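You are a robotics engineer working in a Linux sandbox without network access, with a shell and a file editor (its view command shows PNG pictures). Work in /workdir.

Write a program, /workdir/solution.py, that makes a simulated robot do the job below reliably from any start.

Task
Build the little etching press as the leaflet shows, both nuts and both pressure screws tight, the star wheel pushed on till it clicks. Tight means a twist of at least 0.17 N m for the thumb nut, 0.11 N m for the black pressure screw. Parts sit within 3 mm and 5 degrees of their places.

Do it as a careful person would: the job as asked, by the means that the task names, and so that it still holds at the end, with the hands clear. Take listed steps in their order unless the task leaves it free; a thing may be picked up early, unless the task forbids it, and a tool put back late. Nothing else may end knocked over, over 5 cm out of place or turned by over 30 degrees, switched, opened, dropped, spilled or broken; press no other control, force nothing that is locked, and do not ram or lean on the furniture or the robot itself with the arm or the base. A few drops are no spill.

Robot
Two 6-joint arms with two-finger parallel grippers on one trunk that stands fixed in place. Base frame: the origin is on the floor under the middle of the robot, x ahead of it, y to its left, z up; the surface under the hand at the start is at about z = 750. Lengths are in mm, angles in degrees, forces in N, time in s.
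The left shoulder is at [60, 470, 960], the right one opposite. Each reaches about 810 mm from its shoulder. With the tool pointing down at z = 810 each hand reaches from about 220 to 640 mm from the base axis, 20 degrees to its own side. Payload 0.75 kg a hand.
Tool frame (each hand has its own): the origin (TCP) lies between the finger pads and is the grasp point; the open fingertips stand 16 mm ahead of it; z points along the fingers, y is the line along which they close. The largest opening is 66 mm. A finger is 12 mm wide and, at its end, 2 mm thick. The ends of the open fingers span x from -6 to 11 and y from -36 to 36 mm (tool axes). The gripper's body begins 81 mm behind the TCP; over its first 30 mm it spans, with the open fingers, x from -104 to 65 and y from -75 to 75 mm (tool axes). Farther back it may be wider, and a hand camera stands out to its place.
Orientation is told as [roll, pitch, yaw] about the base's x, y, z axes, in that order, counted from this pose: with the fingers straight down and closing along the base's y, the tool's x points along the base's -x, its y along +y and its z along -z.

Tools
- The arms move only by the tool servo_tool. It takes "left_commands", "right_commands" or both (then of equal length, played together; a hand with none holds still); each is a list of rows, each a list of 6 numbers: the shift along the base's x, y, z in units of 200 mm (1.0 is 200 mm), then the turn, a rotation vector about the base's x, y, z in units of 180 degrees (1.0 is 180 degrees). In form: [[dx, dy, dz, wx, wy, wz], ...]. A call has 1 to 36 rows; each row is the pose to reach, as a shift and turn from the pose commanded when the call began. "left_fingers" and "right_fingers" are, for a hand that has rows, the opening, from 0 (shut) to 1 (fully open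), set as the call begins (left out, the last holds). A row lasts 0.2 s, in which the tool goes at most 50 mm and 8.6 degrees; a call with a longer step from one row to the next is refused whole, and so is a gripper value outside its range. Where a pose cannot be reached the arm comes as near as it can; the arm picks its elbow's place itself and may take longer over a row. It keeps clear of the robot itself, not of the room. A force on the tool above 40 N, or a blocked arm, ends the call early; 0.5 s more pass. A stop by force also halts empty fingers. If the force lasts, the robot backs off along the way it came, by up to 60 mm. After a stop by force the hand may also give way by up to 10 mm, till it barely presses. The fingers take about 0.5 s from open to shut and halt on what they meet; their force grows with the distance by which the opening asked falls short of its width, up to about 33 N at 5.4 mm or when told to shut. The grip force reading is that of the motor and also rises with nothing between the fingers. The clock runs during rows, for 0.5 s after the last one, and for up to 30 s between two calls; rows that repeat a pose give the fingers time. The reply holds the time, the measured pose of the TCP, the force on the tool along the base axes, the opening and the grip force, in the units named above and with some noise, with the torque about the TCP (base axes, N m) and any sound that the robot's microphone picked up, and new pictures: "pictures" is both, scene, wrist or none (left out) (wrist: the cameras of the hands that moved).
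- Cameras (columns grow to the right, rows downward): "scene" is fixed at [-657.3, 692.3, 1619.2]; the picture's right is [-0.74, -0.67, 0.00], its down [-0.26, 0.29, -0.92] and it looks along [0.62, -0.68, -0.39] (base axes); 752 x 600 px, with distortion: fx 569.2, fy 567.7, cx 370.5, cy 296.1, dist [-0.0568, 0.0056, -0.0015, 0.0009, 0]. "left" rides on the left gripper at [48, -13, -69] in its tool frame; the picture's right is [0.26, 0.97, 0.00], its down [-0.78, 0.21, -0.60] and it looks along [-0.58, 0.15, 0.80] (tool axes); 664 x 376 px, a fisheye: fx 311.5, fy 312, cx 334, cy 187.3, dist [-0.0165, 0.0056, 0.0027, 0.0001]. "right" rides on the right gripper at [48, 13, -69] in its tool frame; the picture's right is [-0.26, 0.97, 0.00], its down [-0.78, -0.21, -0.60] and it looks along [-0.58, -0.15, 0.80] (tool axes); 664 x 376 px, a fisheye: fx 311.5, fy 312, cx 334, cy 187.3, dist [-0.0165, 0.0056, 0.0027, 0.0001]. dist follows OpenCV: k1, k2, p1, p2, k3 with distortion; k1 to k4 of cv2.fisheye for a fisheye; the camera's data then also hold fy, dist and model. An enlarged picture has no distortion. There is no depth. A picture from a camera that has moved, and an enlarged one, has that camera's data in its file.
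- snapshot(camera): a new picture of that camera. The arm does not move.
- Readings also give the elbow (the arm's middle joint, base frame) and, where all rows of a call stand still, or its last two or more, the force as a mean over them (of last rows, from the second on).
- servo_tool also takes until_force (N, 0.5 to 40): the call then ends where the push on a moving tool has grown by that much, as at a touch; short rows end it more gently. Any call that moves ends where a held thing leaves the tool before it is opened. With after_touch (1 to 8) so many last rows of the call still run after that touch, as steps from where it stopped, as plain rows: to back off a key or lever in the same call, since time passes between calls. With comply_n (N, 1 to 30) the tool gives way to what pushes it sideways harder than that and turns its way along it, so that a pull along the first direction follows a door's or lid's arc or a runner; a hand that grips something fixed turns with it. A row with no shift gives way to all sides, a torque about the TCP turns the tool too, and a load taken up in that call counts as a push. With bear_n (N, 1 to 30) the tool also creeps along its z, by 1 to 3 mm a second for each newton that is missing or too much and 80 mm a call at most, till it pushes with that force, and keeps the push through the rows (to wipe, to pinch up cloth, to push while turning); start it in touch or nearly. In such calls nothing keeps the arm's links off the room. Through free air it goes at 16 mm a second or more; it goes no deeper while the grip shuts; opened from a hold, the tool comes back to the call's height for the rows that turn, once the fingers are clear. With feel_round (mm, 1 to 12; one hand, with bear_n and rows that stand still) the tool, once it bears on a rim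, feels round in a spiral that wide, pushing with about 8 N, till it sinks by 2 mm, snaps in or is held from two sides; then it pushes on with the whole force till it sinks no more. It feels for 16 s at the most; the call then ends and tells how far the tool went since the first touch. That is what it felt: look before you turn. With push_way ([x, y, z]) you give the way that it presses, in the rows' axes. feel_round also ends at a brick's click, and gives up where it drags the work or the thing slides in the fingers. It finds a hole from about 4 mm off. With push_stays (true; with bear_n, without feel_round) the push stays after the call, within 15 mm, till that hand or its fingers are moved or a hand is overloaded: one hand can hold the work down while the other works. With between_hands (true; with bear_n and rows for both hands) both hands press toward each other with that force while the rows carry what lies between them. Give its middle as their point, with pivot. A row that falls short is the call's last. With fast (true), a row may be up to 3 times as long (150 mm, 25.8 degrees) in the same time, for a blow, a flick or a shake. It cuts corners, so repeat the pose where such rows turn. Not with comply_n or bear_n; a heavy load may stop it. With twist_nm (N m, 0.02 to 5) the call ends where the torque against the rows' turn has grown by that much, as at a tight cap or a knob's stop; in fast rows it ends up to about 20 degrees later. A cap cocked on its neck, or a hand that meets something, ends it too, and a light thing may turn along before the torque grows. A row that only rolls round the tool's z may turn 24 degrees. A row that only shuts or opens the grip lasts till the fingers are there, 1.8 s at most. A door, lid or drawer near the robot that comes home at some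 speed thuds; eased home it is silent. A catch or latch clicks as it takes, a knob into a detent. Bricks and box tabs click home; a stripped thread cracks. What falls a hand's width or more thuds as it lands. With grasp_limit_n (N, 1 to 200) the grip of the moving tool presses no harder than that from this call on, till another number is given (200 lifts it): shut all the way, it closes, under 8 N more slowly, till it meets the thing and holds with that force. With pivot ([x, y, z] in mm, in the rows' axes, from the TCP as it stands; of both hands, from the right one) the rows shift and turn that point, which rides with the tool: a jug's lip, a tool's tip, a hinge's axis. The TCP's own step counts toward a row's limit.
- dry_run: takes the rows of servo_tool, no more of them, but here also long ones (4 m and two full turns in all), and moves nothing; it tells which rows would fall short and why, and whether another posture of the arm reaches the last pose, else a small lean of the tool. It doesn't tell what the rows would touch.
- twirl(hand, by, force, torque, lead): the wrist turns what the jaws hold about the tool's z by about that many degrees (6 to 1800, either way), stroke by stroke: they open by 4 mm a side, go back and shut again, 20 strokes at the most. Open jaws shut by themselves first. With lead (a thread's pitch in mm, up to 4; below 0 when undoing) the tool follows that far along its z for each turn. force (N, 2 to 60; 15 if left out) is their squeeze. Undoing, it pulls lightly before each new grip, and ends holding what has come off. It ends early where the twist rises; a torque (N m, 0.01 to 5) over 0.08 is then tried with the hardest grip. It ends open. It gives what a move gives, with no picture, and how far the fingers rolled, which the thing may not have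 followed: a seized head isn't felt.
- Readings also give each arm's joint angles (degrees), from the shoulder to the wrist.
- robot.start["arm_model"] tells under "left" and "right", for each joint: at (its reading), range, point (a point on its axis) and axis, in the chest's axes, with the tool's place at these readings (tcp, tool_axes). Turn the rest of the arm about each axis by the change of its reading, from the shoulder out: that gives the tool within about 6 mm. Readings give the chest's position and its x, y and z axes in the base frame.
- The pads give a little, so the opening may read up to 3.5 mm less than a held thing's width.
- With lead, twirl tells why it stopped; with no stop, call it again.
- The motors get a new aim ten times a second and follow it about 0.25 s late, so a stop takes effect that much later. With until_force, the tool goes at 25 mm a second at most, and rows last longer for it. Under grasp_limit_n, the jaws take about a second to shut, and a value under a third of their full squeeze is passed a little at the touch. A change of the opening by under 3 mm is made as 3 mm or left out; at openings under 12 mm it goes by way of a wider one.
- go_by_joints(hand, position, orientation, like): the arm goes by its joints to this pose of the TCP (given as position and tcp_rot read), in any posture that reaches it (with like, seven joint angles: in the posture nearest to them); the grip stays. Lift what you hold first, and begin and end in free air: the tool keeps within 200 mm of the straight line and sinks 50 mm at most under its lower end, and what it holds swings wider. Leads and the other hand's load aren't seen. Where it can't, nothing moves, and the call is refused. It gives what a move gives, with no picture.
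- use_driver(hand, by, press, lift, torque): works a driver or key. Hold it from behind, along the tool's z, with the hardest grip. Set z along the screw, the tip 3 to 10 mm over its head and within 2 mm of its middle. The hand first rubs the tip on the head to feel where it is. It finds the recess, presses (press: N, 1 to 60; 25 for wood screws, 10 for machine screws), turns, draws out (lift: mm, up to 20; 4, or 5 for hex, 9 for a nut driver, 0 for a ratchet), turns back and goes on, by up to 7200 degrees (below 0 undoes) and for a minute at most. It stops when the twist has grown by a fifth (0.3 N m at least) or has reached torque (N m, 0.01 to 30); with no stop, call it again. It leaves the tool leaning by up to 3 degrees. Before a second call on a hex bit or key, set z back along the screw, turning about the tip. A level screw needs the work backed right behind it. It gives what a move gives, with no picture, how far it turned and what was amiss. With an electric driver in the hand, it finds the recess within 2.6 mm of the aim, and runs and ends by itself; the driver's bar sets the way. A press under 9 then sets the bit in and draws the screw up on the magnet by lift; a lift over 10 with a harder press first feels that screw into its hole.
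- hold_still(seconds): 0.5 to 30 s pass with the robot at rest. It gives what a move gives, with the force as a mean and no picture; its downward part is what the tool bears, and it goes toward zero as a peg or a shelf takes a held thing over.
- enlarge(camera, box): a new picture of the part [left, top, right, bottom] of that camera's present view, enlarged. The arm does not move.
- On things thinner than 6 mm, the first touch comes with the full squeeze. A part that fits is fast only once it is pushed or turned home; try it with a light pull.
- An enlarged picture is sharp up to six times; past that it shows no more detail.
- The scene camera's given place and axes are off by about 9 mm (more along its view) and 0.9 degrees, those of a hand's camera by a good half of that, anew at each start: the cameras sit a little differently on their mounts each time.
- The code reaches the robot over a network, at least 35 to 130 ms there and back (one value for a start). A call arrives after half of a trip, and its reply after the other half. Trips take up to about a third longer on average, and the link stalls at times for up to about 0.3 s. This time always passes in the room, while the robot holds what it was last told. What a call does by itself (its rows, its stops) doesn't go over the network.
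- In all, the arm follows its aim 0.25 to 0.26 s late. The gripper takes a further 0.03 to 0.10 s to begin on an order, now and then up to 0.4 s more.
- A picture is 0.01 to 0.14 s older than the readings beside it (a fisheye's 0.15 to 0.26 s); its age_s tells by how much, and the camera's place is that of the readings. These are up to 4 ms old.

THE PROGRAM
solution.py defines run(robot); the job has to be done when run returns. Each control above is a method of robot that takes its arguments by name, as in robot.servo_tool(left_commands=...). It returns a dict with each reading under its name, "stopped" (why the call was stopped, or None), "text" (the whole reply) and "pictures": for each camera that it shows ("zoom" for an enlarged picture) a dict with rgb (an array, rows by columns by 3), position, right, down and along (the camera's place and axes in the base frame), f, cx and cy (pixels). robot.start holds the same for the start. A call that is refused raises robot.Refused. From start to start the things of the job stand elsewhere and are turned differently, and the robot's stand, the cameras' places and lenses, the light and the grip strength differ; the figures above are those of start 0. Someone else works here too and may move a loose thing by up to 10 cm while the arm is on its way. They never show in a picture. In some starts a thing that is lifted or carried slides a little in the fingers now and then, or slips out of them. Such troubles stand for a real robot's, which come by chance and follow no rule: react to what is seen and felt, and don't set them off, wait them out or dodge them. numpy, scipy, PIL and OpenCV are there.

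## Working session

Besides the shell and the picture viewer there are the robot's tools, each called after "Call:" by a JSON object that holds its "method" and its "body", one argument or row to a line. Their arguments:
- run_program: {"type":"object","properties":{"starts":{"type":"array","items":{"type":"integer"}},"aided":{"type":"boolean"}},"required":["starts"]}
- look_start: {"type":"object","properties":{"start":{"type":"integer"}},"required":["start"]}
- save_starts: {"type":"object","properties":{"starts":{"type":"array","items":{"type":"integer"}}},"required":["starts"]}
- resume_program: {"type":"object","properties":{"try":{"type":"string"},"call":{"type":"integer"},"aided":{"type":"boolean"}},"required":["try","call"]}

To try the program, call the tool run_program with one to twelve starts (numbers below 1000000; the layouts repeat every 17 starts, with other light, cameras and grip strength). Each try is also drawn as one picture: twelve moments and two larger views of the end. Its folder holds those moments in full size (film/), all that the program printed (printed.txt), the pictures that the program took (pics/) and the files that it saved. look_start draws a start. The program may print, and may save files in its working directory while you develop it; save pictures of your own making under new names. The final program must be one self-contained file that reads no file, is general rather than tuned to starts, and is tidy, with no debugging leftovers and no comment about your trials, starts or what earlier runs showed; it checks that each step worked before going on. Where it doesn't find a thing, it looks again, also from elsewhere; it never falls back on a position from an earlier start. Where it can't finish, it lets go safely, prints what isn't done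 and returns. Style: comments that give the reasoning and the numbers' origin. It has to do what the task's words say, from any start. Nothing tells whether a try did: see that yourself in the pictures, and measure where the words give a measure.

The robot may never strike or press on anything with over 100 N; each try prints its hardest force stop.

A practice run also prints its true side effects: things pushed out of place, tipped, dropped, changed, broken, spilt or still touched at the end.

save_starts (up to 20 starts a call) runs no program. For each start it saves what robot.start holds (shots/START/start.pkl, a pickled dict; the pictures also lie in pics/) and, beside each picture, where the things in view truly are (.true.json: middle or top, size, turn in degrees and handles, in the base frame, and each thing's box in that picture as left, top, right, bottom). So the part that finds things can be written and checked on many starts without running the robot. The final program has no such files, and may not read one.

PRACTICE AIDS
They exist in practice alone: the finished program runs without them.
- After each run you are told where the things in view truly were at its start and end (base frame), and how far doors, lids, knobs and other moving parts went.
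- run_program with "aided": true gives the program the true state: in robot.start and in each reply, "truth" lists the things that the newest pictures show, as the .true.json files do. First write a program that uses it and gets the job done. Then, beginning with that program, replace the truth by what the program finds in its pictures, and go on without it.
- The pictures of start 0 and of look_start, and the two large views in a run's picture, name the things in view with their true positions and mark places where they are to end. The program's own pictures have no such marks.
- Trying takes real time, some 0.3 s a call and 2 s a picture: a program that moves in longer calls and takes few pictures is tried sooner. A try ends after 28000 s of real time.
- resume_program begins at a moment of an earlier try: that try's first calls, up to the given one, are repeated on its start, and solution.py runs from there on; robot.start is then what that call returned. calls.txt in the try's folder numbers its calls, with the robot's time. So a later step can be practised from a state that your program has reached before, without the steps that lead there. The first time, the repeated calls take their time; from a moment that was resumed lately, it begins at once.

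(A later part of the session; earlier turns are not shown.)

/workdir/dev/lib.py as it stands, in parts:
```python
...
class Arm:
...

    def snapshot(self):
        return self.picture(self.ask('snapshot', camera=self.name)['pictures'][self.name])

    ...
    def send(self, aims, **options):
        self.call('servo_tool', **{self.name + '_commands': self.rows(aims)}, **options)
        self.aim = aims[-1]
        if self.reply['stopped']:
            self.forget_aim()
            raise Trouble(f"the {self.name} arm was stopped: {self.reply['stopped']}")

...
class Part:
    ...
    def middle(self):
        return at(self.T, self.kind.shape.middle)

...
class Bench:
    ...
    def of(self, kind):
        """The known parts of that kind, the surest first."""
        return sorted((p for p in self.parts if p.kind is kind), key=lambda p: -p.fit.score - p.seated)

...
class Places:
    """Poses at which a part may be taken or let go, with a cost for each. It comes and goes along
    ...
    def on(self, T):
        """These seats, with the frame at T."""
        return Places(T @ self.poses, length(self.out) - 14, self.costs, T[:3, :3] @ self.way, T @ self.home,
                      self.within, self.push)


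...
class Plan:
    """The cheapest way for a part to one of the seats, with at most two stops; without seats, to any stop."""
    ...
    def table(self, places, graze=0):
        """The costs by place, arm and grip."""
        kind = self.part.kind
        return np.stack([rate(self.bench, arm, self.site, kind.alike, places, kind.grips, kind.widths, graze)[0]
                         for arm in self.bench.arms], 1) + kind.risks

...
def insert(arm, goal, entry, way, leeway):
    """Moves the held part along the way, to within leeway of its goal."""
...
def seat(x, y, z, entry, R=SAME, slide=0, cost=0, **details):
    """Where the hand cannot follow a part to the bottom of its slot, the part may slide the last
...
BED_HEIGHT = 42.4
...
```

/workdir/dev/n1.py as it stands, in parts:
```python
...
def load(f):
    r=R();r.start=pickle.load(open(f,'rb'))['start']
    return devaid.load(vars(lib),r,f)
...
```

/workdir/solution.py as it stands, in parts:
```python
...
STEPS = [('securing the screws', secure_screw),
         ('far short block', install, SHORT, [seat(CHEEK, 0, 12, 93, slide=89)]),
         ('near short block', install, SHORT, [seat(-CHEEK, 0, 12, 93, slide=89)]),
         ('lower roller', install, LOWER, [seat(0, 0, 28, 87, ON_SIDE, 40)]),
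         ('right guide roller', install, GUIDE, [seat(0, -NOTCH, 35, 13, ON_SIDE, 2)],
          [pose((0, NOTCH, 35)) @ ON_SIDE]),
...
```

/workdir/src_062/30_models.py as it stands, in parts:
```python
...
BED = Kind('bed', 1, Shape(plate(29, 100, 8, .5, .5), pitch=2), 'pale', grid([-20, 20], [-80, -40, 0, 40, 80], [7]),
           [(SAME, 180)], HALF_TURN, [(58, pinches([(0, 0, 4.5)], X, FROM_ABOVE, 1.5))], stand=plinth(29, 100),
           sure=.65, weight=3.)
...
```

```bash
cd /workdir/dev; python build.py lib; cat > /tmp/t1.py <<'E'
import sys;sys.path.insert(0,'/workdir/dev')
from n1 import *
import glob
for f in sorted(glob.glob('/workdir/runs/05[45]_start*/s6.pkl')):
    try: b=load(f)
    except Exception as e: print(f,e);continue
    bed=b.of(BED)[0]
    seats = [seat(0, y, BED_HEIGHT, 84, cost=abs(y) / 24, within=(9, 4)) for y in (-58, -46, 46, 58)]
    p=Plan(b,bed,seats)
    each=[p.table(s.on(b.frame)).min((0,2)) for s in seats]
    first=p.table(Places(bed.T,bed.entry))[0]
    n=int(f.split('start')[-1].split('/')[0])
    print(f[14:27],n%17,'bed',bed.middle(),'take',first.min(1),np.isfinite(first).sum(1),'seats',*each,'direct',(first+p.finish).min(1),np.isfinite(first+p.finish).sum(1))
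E
PYTHONPATH=.:$PYTHONPATH python /tmp/t1.py; grep -n "BED" ../src/30_models.py
```

```text
054_start119/ 0 bed [ 55.3 280.8   6.5] take [0.6 inf] [18  0] seats [inf 2.5] [inf  2.] [inf inf] [inf inf] direct [inf inf] [0 0]
054_start120/ 1 bed [ 55.3 282.    5.3] take [ 0. inf] [24  0] seats [inf 3.8] [inf inf] [2.1 inf] [2.6 inf] direct [2.2 inf] [16  0]
054_start121/ 2 bed [ 54.7 280.2   7.1] take [ 0. inf] [24  0] seats [inf 2.7] [inf 2.2] [ 2. inf] [2.4 inf] direct [2.1 inf] [24  0]
054_start122/ 3 bed [ 55.4 280.2   8.3] take [ 0. inf] [24  0] seats [inf 2.4] [inf  2.] [2.2 inf] [2.7 inf] direct [2.4 inf] [10  0]
054_start123/ 4 bed [ 55.3 280.9   7.1] take [0.1 inf] [22  0] seats [inf 2.4] [inf  2.] [inf inf] [inf inf] direct [inf inf] [0 0]
054_start124/ 5 bed [ 58.8 275.7   3.3] take [ 0. inf] [24  0] seats [inf 2.8] [inf 2.4] [2.3 inf] [2.8 inf] direct [2.7 inf] [8 0]
054_start125/ 6 bed [ 55.1 280.6   6.1] take [ 0. inf] [24  0] seats [inf 2.4] [inf  2.] [2.2 inf] [2.7 inf] direct [2.4 inf] [12  0]
054_start126/ 7 bed [ 52.5 277.6   7.9] take [ 0. inf] [24  0] seats [inf 2.4] [inf  2.] [ 2. inf] [2.4 inf] direct [ 2. inf] [22  0]
054_start127/ 8 bed [ 55.  279.5   3.7] take [ 0. inf] [24  0] seats [inf 2.7] [inf 2.2] [ 2. inf] [2.4 inf] direct [ 2. inf] [24  0]
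054_start128/ 9 bed [ 54.9 279.9   7.4] take [ 0. inf] [24  0] seats [inf inf] [inf inf] [ 2. inf] [2.4 inf] direct [ 2. inf] [24  0]
054_start129/ 10 bed [ 53.9 279.    8.2] take [ 0. inf] [24  0] seats [inf inf] [inf inf] [ 2. inf] [2.4 inf] direct [ 2. inf] [24  0]
054_start130/ 11 bed [ 54.7 279.1   4.6] take [ 0. inf] [24  0] seats [2.4 2.8] [2.1 2.5] [ 2. inf] [2.4 inf] direct [ 2. inf] [24  0]
055_start131/ 12 bed [ 55.6 281.3   7.8] take [ 0. inf] [24  0] seats [inf 2.7] [inf 2.2] [ 2. inf] [2.4 inf] direct [ 2. inf] [24  0]
055_start132/ 13 bed [ 55.2 280.1   7. ] take [ 0. inf] [24  0] seats [inf 2.7] [inf 2.2] [ 2. inf] [2.4 inf] direct [ 2. inf] [24  0]
055_start133/ 14 bed [ 56.1 282.8   3.6] take [ 0. inf] [24  0] seats [inf 2.5] [inf  2.] [ 2. inf] [2.4 inf] direct [ 2. inf] [24  0]
055_start134/ 15 bed [ 54.9 277.5   5.9] take [ 0. inf] [24  0] seats [inf 2.7] [inf 2.2] [ 2. inf] [2.4 inf] direct [ 2. inf] [24  0]
055_start135/ 16 bed [ 54.8 279.7   8.3] take [ 0. inf] [24  0] seats [inf 2.7] [inf 2.3] [2.3 inf] [2.8 inf] direct [2.7 inf] [8 0]
055_start136/ 0 bed [ 54.9 279.8   6.2] take [0.7 inf] [16  0] seats [inf 2.5] [inf  2.] [inf inf] [inf inf] direct [inf inf] [0 0]
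055_start137/ 1 bed [ 54.5 277.1   5. ] take [ 0. inf] [24  0] seats [inf 3.8] [inf inf] [2.1 inf] [2.6 inf] direct [2.2 inf] [16  0]
055_start140/ 4 bed [ 55.8 278.1   6.2] take [0.1 inf] [22  0] seats [inf 2.4] [inf  2.] [inf inf] [inf inf] direct [inf inf] [0 0]
055_start141/ 5 bed [ 55.2 277.9   6.6] take [ 0. inf] [24  0] seats [inf 2.8] [inf 2.4] [2.3 inf] [2.8 inf] direct [2.7 inf] [8 0]
055_start145/ 9 bed [ 55.7 277.3   4.8] take [ 0. inf] [24  0] seats [inf inf] [inf inf] [ 2. inf] [2.4 inf] direct [ 2. inf] [24  0]
055_start153/ 0 bed [ 55.4 280.6   6.5] take [0.8 inf] [16  0] seats [inf 2.5] [inf  2.] [inf inf] [inf inf] direct [inf inf] [0 0]
055_start157/ 4 bed [ 54.8 280.1   7. ] take [0.1 inf] [22  0] seats [inf 2.4] [inf  2.] [inf inf] [inf inf] direct [inf inf] [0 0]
207:BED = Kind('bed', 1, Shape(plate(29, 100, 8, .5, .5), pitch=2), 'pale', grid([-20, 20], [-80, -40, 0, 40, 80], [7]),
239:KINDS = [UPPER, LOWER, GUIDE, BED, FELT, CROSSHEAD, STAR, SCREW, TALL, NUT, SHORT, BUSH]
```

```bash
cd /workdir; sed -n 300,604p runs/063_start226/calls.txt | awk '{printf "%s:%s:%s  ", $1,$2,$4} END {print ""}' | sed 's/servo_tool/sv/g; s/dry_run/dry/g; s/snapshot/snap/g; s/enlarge/enl/g' | fold -w 200
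```

```text
300:460.7:dry  301:466.1:sv  302:469.4:sv  303:469.5:enl  304:469.8:snap  305:471.7:sv  306:473.2:sv  307:474.6:sv  308:476.3:sv  309:477.9:sv  310:479.8:sv  311:487.4:sv  312:488.8:sv  313:491.3:sv  
314:492.9:sv  315:495.4:sv  316:496.8:sv  317:497.0:enl  318:498.1:sv  319:500.8:sv  320:500.9:snap  321:501.2:enl  322:502.4:sv  323:502.6:dry  324:508.1:sv  325:508.2:enl  326:511.3:sv  327:511.4:sn
ap  328:513.5:sv  329:515.1:sv  330:516.2:sv  331:518.6:sv  332:518.8:snap  333:519.3:dry  334:524.8:sv  335:528.6:sv  336:528.8:snap  337:529.0:snap  338:531.1:sv  339:532.6:sv  340:534.2:sv  341:535
.9:sv  342:538.1:sv  343:540.4:sv  344:542.2:sv  345:543.7:sv  346:543.8:snap  347:545.1:sv  348:547.8:sv  349:547.9:snap  350:548.1:enl  351:550.4:sv  352:550.6:dry  353:556.0:sv  354:558.5:sv  355:5
58.6:enl  356:561.4:sv  357:561.6:enl  358:563.6:sv  359:565.3:sv  360:566.3:sv  361:568.8:sv  362:568.9:snap  363:569.3:dry  364:573.4:sv  365:573.5:snap  366:575.3:sv  367:576.8:sv  368:578.2:sv  36
9:580.1:sv  370:581.5:sv  371:581.6:snap  372:582.8:sv  373:585.5:sv  374:585.6:enl  375:586.1:dry  376:591.1:sv  377:592.0:sv  378:592.2:dry  379:596.8:sv  380:601.1:sv  381:601.2:enl  382:604.0:sv  
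383:604.2:snap  384:606.1:sv  385:607.7:sv  386:608.8:sv  387:611.2:sv  388:611.4:snap  389:611.8:dry  390:617.9:sv  391:618.0:snap  392:618.4:snap  393:620.1:sv  394:621.5:sv  395:623.0:sv  396:624.8
:sv  397:625.0:snap  398:626.1:sv  399:628.7:sv  400:628.9:snap  401:629.1:enl  402:629.6:dry  403:631.1:sv  404:631.9:go_by_joints  405:637.2:sv  406:639.8:sv  407:640.7:sv  408:640.9:dry  409:644.7:
sv  410:644.9:enl  411:647.5:sv  412:647.7:enl  413:649.8:sv  414:651.6:sv  415:652.7:sv  416:655.1:sv  417:655.2:snap  418:655.7:dry  419:659.7:sv  420:659.8:snap  421:660.0:snap  422:661.8:sv  423:6
63.5:sv  424:665.1:sv  425:666.9:sv  426:668.6:sv  427:668.7:snap  428:669.9:sv  429:672.5:sv  430:672.6:snap  431:672.9:enl  432:673.5:dry  433:677.0:sv  434:677.1:snap  435:677.4:enl  436:678.6:dry 
 437:681.3:sv  438:681.4:snap  439:681.7:enl  440:683.0:dry  441:685.2:sv  442:685.4:snap  443:685.7:enl  444:687.2:dry  445:689.5:sv  446:689.6:snap  447:690.0:enl  448:691.6:dry  449:694.2:sv  450:6
94.4:snap  451:694.8:enl  452:696.4:dry  453:698.4:sv  454:698.6:snap  455:698.9:enl  456:700.4:dry  457:702.7:sv  458:702.8:snap  459:703.1:enl  460:704.6:dry  461:706.8:sv  462:707.0:snap  463:707.3
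:enl  464:709.0:dry  465:711.2:sv  466:711.4:snap  467:711.6:enl  468:713.2:dry  469:715.2:sv  470:715.3:snap  471:715.7:enl  472:717.4:dry  473:719.4:sv  474:719.5:snap  475:719.9:enl  476:721.3:dry 
 477:723.5:sv  478:723.7:snap  479:724.2:dry  480:726.8:sv  481:727.0:snap  482:727.3:enl  483:728.6:dry  484:731.3:sv  485:731.4:snap  486:731.7:enl  487:732.8:dry  488:735.6:sv  489:735.8:snap  490:
736.1:dry  491:738.8:sv  492:738.9:snap  493:739.4:dry  494:741.8:sv  495:742.0:snap  496:742.4:dry  497:747.3:sv  498:747.5:dry  499:752.4:sv  500:752.5:snap  501:752.9:enl  502:755.4:dry  503:757.8:
sv  504:758.0:snap  505:758.5:dry  506:761.4:sv  507:761.5:snap  508:761.8:enl  509:764.4:dry  510:767.2:sv  511:767.4:snap  512:767.9:dry  513:771.0:sv  514:771.1:snap  515:771.7:dry  516:774.3:sv  5
17:774.5:snap  518:775.0:dry  519:777.6:sv  520:778.0:snap  521:778.3:enl  522:780.0:enl  523:782.2:dry  524:784.9:sv  525:785.0:snap  526:785.3:enl  527:787.7:dry  528:790.7:sv  529:790.9:snap  530:7
91.5:dry  531:794.2:sv  532:794.3:snap  533:794.9:dry  534:797.6:sv  535:797.7:snap  536:798.2:dry  537:802.5:sv  538:802.6:snap  539:803.2:dry  540:805.8:sv  541:806.0:snap  542:806.6:dry  543:809.2:
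sv  544:809.4:snap  545:810.1:dry  546:812.8:sv  547:812.9:snap  548:813.5:dry  549:819.2:sv  550:819.4:dry  551:824.1:sv  552:824.2:snap  553:824.5:enl  554:826.5:enl  555:828.3:dry  556:830.9:sv  55
7:831.1:snap  558:831.4:enl  559:833.5:dry  560:836.0:sv  561:836.1:snap  562:836.5:enl  563:838.9:dry  564:841.3:sv  565:841.5:snap  566:841.8:enl  567:843.6:dry  568:845.8:sv  569:846.0:snap  570:84
6.3:enl  571:848.4:dry  572:850.7:sv  573:850.8:snap  574:851.2:enl  575:853.4:dry  576:855.7:sv  577:855.8:snap  578:856.2:enl  579:858.2:dry  580:860.5:sv  581:860.6:snap  582:861.0:enl  583:862.9:d
ry  584:865.2:sv  585:865.3:snap  586:865.7:enl  587:868.0:dry  588:870.1:sv  589:870.2:snap  590:870.6:enl  591:872.6:dry  592:874.9:sv  593:875.0:snap  594:875.4:enl  595:877.0:dry  596:879.0:sv  59
7:879.1:snap  598:879.5:enl  599:881.6:dry  600:883.8:sv  601:884.0:snap  602:884.3:enl  603:886.3:dry  604:890.6:sv  
```

```bash
cd /workdir/dev; cat build.py; cat > x_short.py <<'E'
STEPS[:] = STEPS[:7]
E
python build.py x_short.py; tail -5 ../solution.py; ls ../runs/063_start226/pics | wc -l; ls ../runs/063_start226/pics | tail -5
```

```text
import sys,glob,re
final='final' in sys.argv
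src=''.join(open(f).read() for f in sorted(glob.glob('/workdir/src/[0-9]*.py')))
if final: src=''.join(l for l in src.splitlines(True) if '# DEV' not in l)
open('/workdir/dev/lib.py','w').write(src)
extra=[a for a in sys.argv[1:] if a.endswith('.py')]
if extra: src+='\n'+open(extra[0]).read()
if 'lib' not in sys.argv: open('/workdir/solution.py','w').write(src)
    except (Trouble, Hopeless) as trouble:
        print(f'Stopped, as {trouble}. Not done:', ', '.join(step[0] for step in steps))
    clear_off(bench)

STEPS[:] = STEPS[:7]
536
649_zoom.png
653_left.json
653_left.png
654_zoom.json
654_zoom.png
```

Call:
{"method": "run_program", "body": {
  "starts": [226]
}}

```text
start 226: the program ran to its end; ended at 1376 s after 861 calls; force stops 0; side effects: none; picture: runs/064_start226/film.png
truly, at the start (base frame, mm): short bearing block middle [343.0, 143.0, 766.0], turned -9.0 degrees; tall bearing block middle [366.0, -443.0, 759.0], turned 39.0 degrees; guide roller middle [480.0, 290.0, 775.0], turned -90.0 degrees; short bearing block middle [371.0, 341.0, 766.0], turned -78.0 degrees; tall bearing block middle [469.0, -155.0, 773.0], turned 23.0 degrees; guide roller middle [480.0, 355.0, 775.0], turned -90.0 degrees; lower roller middle [485.0, 200.0, 782.0], turned -90.0 degrees; long-shafted roller middle [485.0, -200.0, 782.0], turned -90.0 degrees; little press bed middle [610.0, 280.0, 773.0], turned -90.0 degrees; felt pad middle [385.0, 0.0, 772.0], turned -90.0 degrees; crosshead middle [500.0, -295.0, 773.0], turned -90.0 degrees; thumb nut middle [458.0, -397.0, 767.0], turned 167.0 degrees; thumb nut middle [441.0, -110.0, 767.0], turned 156.0 degrees; black pressure screw middle [626.0, -423.0, 774.0], turned -124.0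 degrees; black pressure screw middle [576.0, -150.0, 774.0], turned -91.0 degrees; little star wheel middle [632.0, -332.0, 778.0], turned -178.0 degrees
truly, at the end (base frame, mm): short bearing block middle [516.0, 0.0, 782.0], turned 90.0 degrees; tall bearing block middle [366.0, -443.0, 759.0], turned 39.0 degrees; guide roller middle [556.0, 72.0, 799.0], turned -90.0 degrees; short bearing block middle [594.0, 0.0, 782.0], turned 90.0 degrees; tall bearing block middle [469.0, -155.0, 773.0], turned 23.0 degrees; guide roller middle [557.0, -72.0, 799.0], turned -90.0 degrees; lower roller middle [553.0, 0.0, 792.0], turned -90.0 degrees; long-shafted roller middle [485.0, -200.0, 782.0], turned -90.0 degrees; little press bed middle [555.0, 0.0, 811.0], turned -90.0 degrees; felt pad middle [385.0, 0.0, 772.0], turned -90.0 degrees; crosshead middle [500.0, -295.0, 773.0], turned -90.0 degrees; thumb nut middle [458.0, -397.0, 767.0], turned 167.0 degrees; thumb nut middle [441.0, -110.0, 767.0], turned 156.0 degrees; black pressure screw middle [394.0, -98.0, 775.0], turned 180.0 degrees; black pressure screw middle [578.0, -150.0, 775.0], turned -2.0 degrees; little star wheel middle [632.0, -332.0, 778.0], turned -178.0 degrees
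The press is built.
```

```bash
cd /workdir; grep -n "SAVED\|^plan\|^take\|^put\|TROUBLE\|Trouble" runs/064_start226/notes.txt | cut -c1-900 | head -80
```

```text
116:127| SAVED 0 187 [('long-shafted roller', [-69, -200, 15], 0.74), ('lower roller', [-69, 199, 16], 0.77), ('guide roller', [-75, 354, 10], 0.79), ('guide roller', [-77, 284, 3], 0.75), ('bed', [55, 278, 6], 0.92), ('felt', [-170, 0, 6], 0.79), ('crosshead', [-54, -295, 7], 0.81), ('star wheel', [77, -332, 12], 0.72), ('pressure screw', [70, -423, 8], 0.79), ('pressure screw', [20, -150, 8], 0.73), ('tall bearing block', [-85, -155, 8], 0.8), ('tall bearing block', [-189, -443, -5], 0.7), ('thumb nut', [-114, -110, 2], 0.79), ('thumb nut', [-97, -397, 1], 0.77), ('short bearing block', [-212, 142, 1], 0.85), ('short bearing block', [-183, 340, 1], 0.83), ('wooden bush', [-5, -375, 1], 0.75), ('wooden bush', [-79, -374, 2], 0.65)]
142:133| SAVED securing the screws 1 210 t 178.5 336.8 MB 221
158:138| TROUBLE the left arm was stopped: stopped in row 7 (left hand): the held thing left the tool; the commanded pose is now the measured one
176:148| TROUBLE the left arm was stopped: stopped in row 28 (left hand): the held thing left the tool; the commanded pose is now the measured one
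216:159| TROUBLE the left arm was stopped: stopped in row 6 (left hand): the held thing left the tool; the commanded pose is now the measured one
629:240| SAVED far short block 2 671 t 1077.4 346.0 MB 224
659:246| SAVED near short block 3 695 t 1117.9 346.0 MB 224
693:249| SAVED lower roller 4 724 t 1163.8 346.0 MB 224
751:255| SAVED right guide roller 5 778 t 1205.7 1251.3 MB 224
782:258| SAVED left guide roller 6 806 t 1292.7 1260.4 MB 224
846:264| SAVED bed 7 859 t 1369.6 1260.4 MB 224
```

```bash
cd /workdir; sed -n 116,330p runs/064_start226/notes.txt | grep -v "  pic\|   in \|  near\| at \[" | cut -c1-260 | head -150
```

```text
127| SAVED 0 187 [('long-shafted roller', [-69, -200, 15], 0.74), ('lower roller', [-69, 199, 16], 0.77), ('guide roller', [-75, 354, 10], 0.79), ('guide roller', [-77, 284, 3], 0.75), ('bed', [55, 278, 6], 0.92), ('felt', [-170, 0, 6], 0.79), ('crosshead', [-
130| plan pressure screw [  70.96 -423.95    8.51] take [ inf 0.02] finish [0. 0.] direct [ inf 1.53] best [ inf 1.53]
130| take right pressure screw lean 7.58 t 286.5
132|   shut 26.6 27.5 32.7 [ 0.5   1.17 -0.2  -0.    0.02 -0.  ]
132|   lifted 26.0 [1.44 2.37 4.86]
132| put [1.5] False [-160.   -124.5     8.75] lean 7.78
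133| SAVED securing the screws 1 210 t 178.5 336.8 MB 221
133| plan short bearing block [-212.73  142.21    1.11] take [0.   3.54] finish [17.58   inf] direct [22.49   inf] best [22.49   inf]
136| plan short bearing block [-183.7   340.7     1.74] take [ 0. inf] finish [17.58   inf] direct [29.84   inf] best [26.66   inf]
136| take left short bearing block lean 50.21 t 178.5
137|   shut 26.8 28.0 32.5 [ 0.71  0.42 -0.79 -0.1   0.01  0.09]
137|   lifted 26.0 [-0.38  0.96  0.18]
137| put [14.9] True [ 39.   0. 101.] lean 49.86
138| TROUBLE the left arm was stopped: stopped in row 7 (left hand): the held thing left the tool; the commanded pose is now the measured one
141| identify [-209.01  163.05    5.  ] [('thumb', None), ('short', (0.86, 262))]
141|   adopt short bearing block [-207.36  164.8     2.07] 0.86 262 []
144| plan short bearing block [-207.36  164.8     2.07] take [0.01 3.68] finish [18.07   inf] direct [25.73   inf] best [25.73 33.2 ]
146| plan short bearing block [-183.7   340.7     1.74] take [ 0. inf] finish [18.07   inf] direct [33.59   inf] best [26.66   inf]
146| take left short bearing block lean 47.7 t 378.9
147|   shut 26.8 28.0 32.7 [-0.04  0.72  0.24 -0.4  -0.11  0.14]
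147|   lifted 26.0 [-0.56  1.2   0.08]
148| put [inf, 27.4] False [-185.07  207.07    4.4 ] lean 31.43
148| TROUBLE the left arm was stopped: stopped in row 28 (left hand): the held thing left the tool; the commanded pose is now the measured one
148| adrift False [-0.   -0.02 -0.03 -0.06  0.13 -0.  ]
150| identify [-177.19  209.19    5.  ] [('thumb', None), ('short', (0.89, 177))]
150|   adopt short bearing block [-176.67  208.19    8.63] 0.89 177 []
153| plan short bearing block [-176.67  208.19    8.63] take [1.6 inf] finish [18.07   inf] direct [63.33   inf] best [30.2  inf]
156| plan short bearing block [-183.7   340.7     1.74] take [ 0. inf] finish [18.07   inf] direct [33.59   inf] best [26.66   inf]
156| take left short bearing block lean 0.34 t 419.8
157|   shut 17.4 18.8 33.1 [-0.73  0.45  1.06 -0.16 -0.02  0.03]
157|   lifted 26.0 [0.42 0.2  0.52]
157| put [inf, 26.7] False [-110.  110.   -5.] lean 0.07
158| plan short bearing block [-109.23  110.5     1.2 ] take [ 0. inf] finish [18.07   inf] direct [22.28   inf] best [22.28   inf]
158| take left short bearing block lean 46.88 t 466.0
159|   shut 26.8 28.0 32.8 [-0.6   0.36 -0.1   0.09 -0.   -0.11]
159| TROUBLE the left arm was stopped: stopped in row 6 (left hand): the held thing left the tool; the commanded pose is now the measured one
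159| adrift False [ 0.    0.02 -0.01  0.36 -0.19 -0.22]
162| identify [-112.81  110.51    5.  ] [('thumb', (0.6, 48)), ('short', (0.84, 252))]
162|   adopt short bearing block [-111.6   110.18    0.96] 0.84 252 []
165| plan short bearing block [-176.67  208.19    8.63] take [1.6 inf] finish [18.07   inf] direct [63.33   inf] best [30.2  inf]
167| plan short bearing block [-111.6   110.18    0.96] take [0.04  inf] finish [18.07   inf] direct [69.28   inf] best [26.7  inf]
167| take left short bearing block lean 5.11 t 491.9
169|   shut 17.6 18.8 32.5 [ 0.03  0.7  -1.46 -0.13 -0.1  -0.01]
169|   lifted 26.0 [ 0.04 -1.18  4.39]
169| put [inf, 26.7] False [-180.  310.   -5.] lean 3.62
171| plan short bearing block [-179.14  311.7     1.44] take [ 0. inf] finish [18.07   inf] direct [21.67   inf] best [21.67   inf]
171| take left short bearing block lean 46.29 t 535.1
172|   shut 26.8 28.0 33.0 [ 0.04  0.16  1.31 -0.09 -0.    0.48]
172|   lifted 26.0 [ 0.25  1.62 -2.24]
175| put [inf, 27.8] False [-180.  310.   -5.] lean 46.05
176| plan short bearing block [-179.78  312.49    1.91] take [ 0. inf] finish [18.07   inf] direct [21.66   inf] best [21.66   inf]
176| take left short bearing block lean 46.01 t 585.4
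177|   shut 26.8 28.0 33.4 [ 0.51 -0.31  0.41 -0.    0.11 -0.  ]
177|   lifted 26.0 [-0.42  0.4   0.53]
180| put [inf, 27.3] False [-180.  310.   -5.] lean 46.24
181| plan short bearing block [-180.1   312.17    1.74] take [ 0. inf] finish [18.07   inf] direct [21.66   inf] best [21.66   inf]
181| take left short bearing block lean 46.03 t 619.5
182|   shut 26.8 28.0 32.7 [ 0.69 -1.64  1.32  0.31  0.41  0.31]
182|   lifted 26.0 [-0.37 -0.94 -0.04]
185| put [inf, 27.2] False [-180.  310.   -5.] lean 46.12
186| plan short bearing block [-178.59  311.64    1.56] take [ 0. inf] finish [18.07   inf] direct [21.66   inf] best [21.66   inf]
186| take left short bearing block lean 46.06 t 653.8
187|   shut 26.8 28.0 33.2 [-0.68  0.86  0.53 -0.08 -0.03  0.22]
```

```bash
cd /workdir; grep -n "| plan\|| take\|| put\|TROUBLE\|SAVED" runs/064_start226/notes.txt | cut -c1-230 | sed -n 2,120p
```

```text
117:130| plan pressure screw [  70.96 -423.95    8.51] take [ inf 0.02] finish [0. 0.] direct [ inf 1.53] best [ inf 1.53]
118:130| take right pressure screw lean 7.58 t 286.5
130:132| put [1.5] False [-160.   -124.5     8.75] lean 7.78
142:133| SAVED securing the screws 1 210 t 178.5 336.8 MB 221
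143:133| plan short bearing block [-212.73  142.21    1.11] take [0.   3.54] finish [17.58   inf] direct [22.49   inf] best [22.49   inf]
144:136| plan short bearing block [-183.7   340.7     1.74] take [ 0. inf] finish [17.58   inf] direct [29.84   inf] best [26.66   inf]
145:136| take left short bearing block lean 50.21 t 178.5
157:137| put [14.9] True [ 39.   0. 101.] lean 49.86
158:138| TROUBLE the left arm was stopped: stopped in row 7 (left hand): the held thing left the tool; the commanded pose is now the measured one
161:144| plan short bearing block [-207.36  164.8     2.07] take [0.01 3.68] finish [18.07   inf] direct [25.73   inf] best [25.73 33.2 ]
162:146| plan short bearing block [-183.7   340.7     1.74] take [ 0. inf] finish [18.07   inf] direct [33.59   inf] best [26.66   inf]
163:146| take left short bearing block lean 47.7 t 378.9
175:148| put [inf, 27.4] False [-185.07  207.07    4.4 ] lean 31.43
176:148| TROUBLE the left arm was stopped: stopped in row 28 (left hand): the held thing left the tool; the commanded pose is now the measured one
180:153| plan short bearing block [-176.67  208.19    8.63] take [1.6 inf] finish [18.07   inf] direct [63.33   inf] best [30.2  inf]
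181:156| plan short bearing block [-183.7   340.7     1.74] take [ 0. inf] finish [18.07   inf] direct [33.59   inf] best [26.66   inf]
182:156| take left short bearing block lean 0.34 t 419.8
194:157| put [inf, 26.7] False [-110.  110.   -5.] lean 0.07
206:158| plan short bearing block [-109.23  110.5     1.2 ] take [ 0. inf] finish [18.07   inf] direct [22.28   inf] best [22.28   inf]
207:158| take left short bearing block lean 46.88 t 466.0
216:159| TROUBLE the left arm was stopped: stopped in row 6 (left hand): the held thing left the tool; the commanded pose is now the measured one
220:165| plan short bearing block [-176.67  208.19    8.63] take [1.6 inf] finish [18.07   inf] direct [63.33   inf] best [30.2  inf]
221:167| plan short bearing block [-111.6   110.18    0.96] take [0.04  inf] finish [18.07   inf] direct [69.28   inf] best [26.7  inf]
222:167| take left short bearing block lean 5.11 t 491.9
234:169| put [inf, 26.7] False [-180.  310.   -5.] lean 3.62
246:171| plan short bearing block [-179.14  311.7     1.44] take [ 0. inf] finish [18.07   inf] direct [21.67   inf] best [21.67   inf]
247:171| take left short bearing block lean 46.29 t 535.1
259:175| put [inf, 27.8] False [-180.  310.   -5.] lean 46.05
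271:176| plan short bearing block [-179.78  312.49    1.91] take [ 0. inf] finish [18.07   inf] direct [21.66   inf] best [21.66   inf]
272:176| take left short bearing block lean 46.01 t 585.4
284:180| put [inf, 27.3] False [-180.  310.   -5.] lean 46.24
296:181| plan short bearing block [-180.1   312.17    1.74] take [ 0. inf] finish [18.07   inf] direct [21.66   inf] best [21.66   inf]
297:181| take left short bearing block lean 46.03 t 619.5
309:185| put [inf, 27.2] False [-180.  310.   -5.] lean 46.12
321:186| plan short bearing block [-178.59  311.64    1.56] take [ 0. inf] finish [18.07   inf] direct [21.66   inf] best [21.66   inf]
322:186| take left short bearing block lean 46.06 t 653.8
334:189| put [inf, 27.8] False [-180.  310.   -5.] lean 46.13
346:190| plan short bearing block [-180.31  312.12    1.52] take [ 0. inf] finish [18.07   inf] direct [21.66   inf] best [21.66   inf]
347:190| take left short bearing block lean 46.02 t 687.9
359:194| put [inf, 27.3] False [-180.  310.   -5.] lean 46.21
371:195| plan short bearing block [-181.24  312.7     1.65] take [ 0. inf] finish [18.07   inf] direct [21.66   inf] best [21.66   inf]
372:195| take left short bearing block lean 46.01 t 721.8
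384:199| put [inf, 27.9] False [-180.  310.   -5.] lean 46.23
396:200| plan short bearing block [-178.55  311.12    1.92] take [ 0. inf] finish [18.07   inf] direct [21.66   inf] best [21.66   inf]
397:200| take left short bearing block lean 46.03 t 755.8
409:203| put [inf, 27.3] False [-180.  310.   -5.] lean 46.29
421:204| plan short bearing block [-180.79  312.48    1.78] take [ 0. inf] finish [18.07   inf] direct [21.66   inf] best [21.66   inf]
422:204| take left short bearing block lean 46.03 t 790.1
434:208| put [inf, 27.3] False [-180.  310.   -5.] lean 46.21
446:209| plan short bearing block [-179.39  312.24    1.52] take [ 0. inf] finish [18.07   inf] direct [21.66   inf] best [21.66   inf]
447:209| take left short bearing block lean 46.03 t 823.5
459:213| put [inf, 27.2] False [-180.  310.   -5.] lean 46.14
471:214| plan short bearing block [-180.78  312.27    1.85] take [ 0. inf] finish [18.07   inf] direct [21.66   inf] best [21.66   inf]
472:214| take left short bearing block lean 46.02 t 857.9
484:218| put [inf, 27.3] False [-180.  310.   -5.] lean 46.27
496:219| plan short bearing block [-179.52  311.94    1.65] take [ 0. inf] finish [18.07   inf] direct [21.66   inf] best [21.66   inf]
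497:219| take left short bearing block lean 46.04 t 892.3
509:222| put [inf, 27.3] False [-180.  310.   -5.] lean 46.21
521:223| plan short bearing block [-179.78  311.26    1.8 ] take [ 0. inf] finish [18.07   inf] direct [21.66   inf] best [21.66   inf]
522:223| take left short bearing block lean 46.03 t 926.5
534:227| put [inf, 27.3] False [-180.  310.   -5.] lean 46.23
546:228| plan short bearing block [-181.08  312.96    1.94] take [ 0. inf] finish [18.07   inf] direct [21.66   inf] best [21.66   inf]
547:228| take left short bearing block lean 46.02 t 960.2
559:231| put [inf, 27.3] False [-180.  310.   -5.] lean 46.24
571:232| plan short bearing block [-180.21  313.44    1.7 ] take [ 0. inf] finish [18.07   inf] direct [21.66   inf] best [21.66   inf]
572:232| take left short bearing block lean 46.03 t 994.0
584:236| put [inf, 28.0] False [-182.93  274.93    4.4 ] lean 41.59
596:237| plan short bearing block [-180.53  281.47    5.17] take [1.5 inf] finish [18.07   inf] direct [22.1  inf] best [22.1  inf]
597:237| take left short bearing block lean 44.12 t 1032.1
609:239| put [14.6] True [ 39.   0. 101.] lean 46.57
629:240| SAVED far short block 2 671 t 1077.4 346.0 MB 224
630:243| plan short bearing block [-176.67  208.19    8.63] take [1.6 inf] finish [3.59 3.18] direct [19.07   inf] best [19.07   inf]
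631:243| take left short bearing block lean 41.17 t 1077.4
643:245| put [11.8, 22.3] True [-38.99   0.27  98.98] lean 56.25
659:246| SAVED near short block 3 695 t 1117.9 346.0 MB 224
660:246| plan lower roller [-69.81 199.9   16.92] take [ 0. inf] finish [7.18 6.12] direct [7.22  inf] best [7.22  inf]
661:246| take left lower roller lean 7.45 t 1117.9
673:248| put [6.6] True [ 0.12  0.19 68.  ] lean 45.52
693:249| SAVED lower roller 4 724 t 1163.8 346.0 MB 224
694:250| plan guide roller [-75.19 354.94  10.03] take [ 0. inf] finish [ inf 0.23] direct [inf inf] best [12.1  inf]
695:251| plan guide roller [-77.95 284.06   3.41] take [ 0. inf] finish [ inf 0.23] direct [inf inf] best [12.1  inf]
696:251| take left guide roller lean 0.39 t 1163.8
708:252| put [inf, 12.1] False [-160.  130.    3.] lean 0.23
720:253| plan guide roller [-162.06  131.69    4.03] take [0.   1.09] finish [ inf 0.23] direct [ inf 2.15] best [ inf 2.15]
721:253| take right guide roller lean 44.71 t 346.0
733:254| put [1.0] True [ -0.49 -72.27  37.  ] lean 46.54
751:255| SAVED right guide roller 5 778 t 1205.7 1251.3 MB 224
752:255| plan guide roller [-77.95 284.06   3.41] take [ 0. inf] finish [0.72  inf] direct [0.74  inf] best [0.74  inf]
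753:255| take left guide roller lean 1.24 t 1205.7
765:257| put [0.7] True [-0.08 71.79 35.  ] lean 30.0
782:258| SAVED left guide roller 6 806 t 1292.7 1260.4 MB 224
783:258| plan bed [ 55.42 278.15   6.28] take [0.02  inf] finish [2.32 2.49] direct [2.73  inf] best [2.73  inf]
784:258| take left bed lean 38.11 t 1292.7
797:259| put [inf, inf, 2.3, 2.8] True [-0.11 45.8  42.4 ] lean 38.31
846:264| SAVED bed 7 859 t 1369.6 1260.4 MB 224
```

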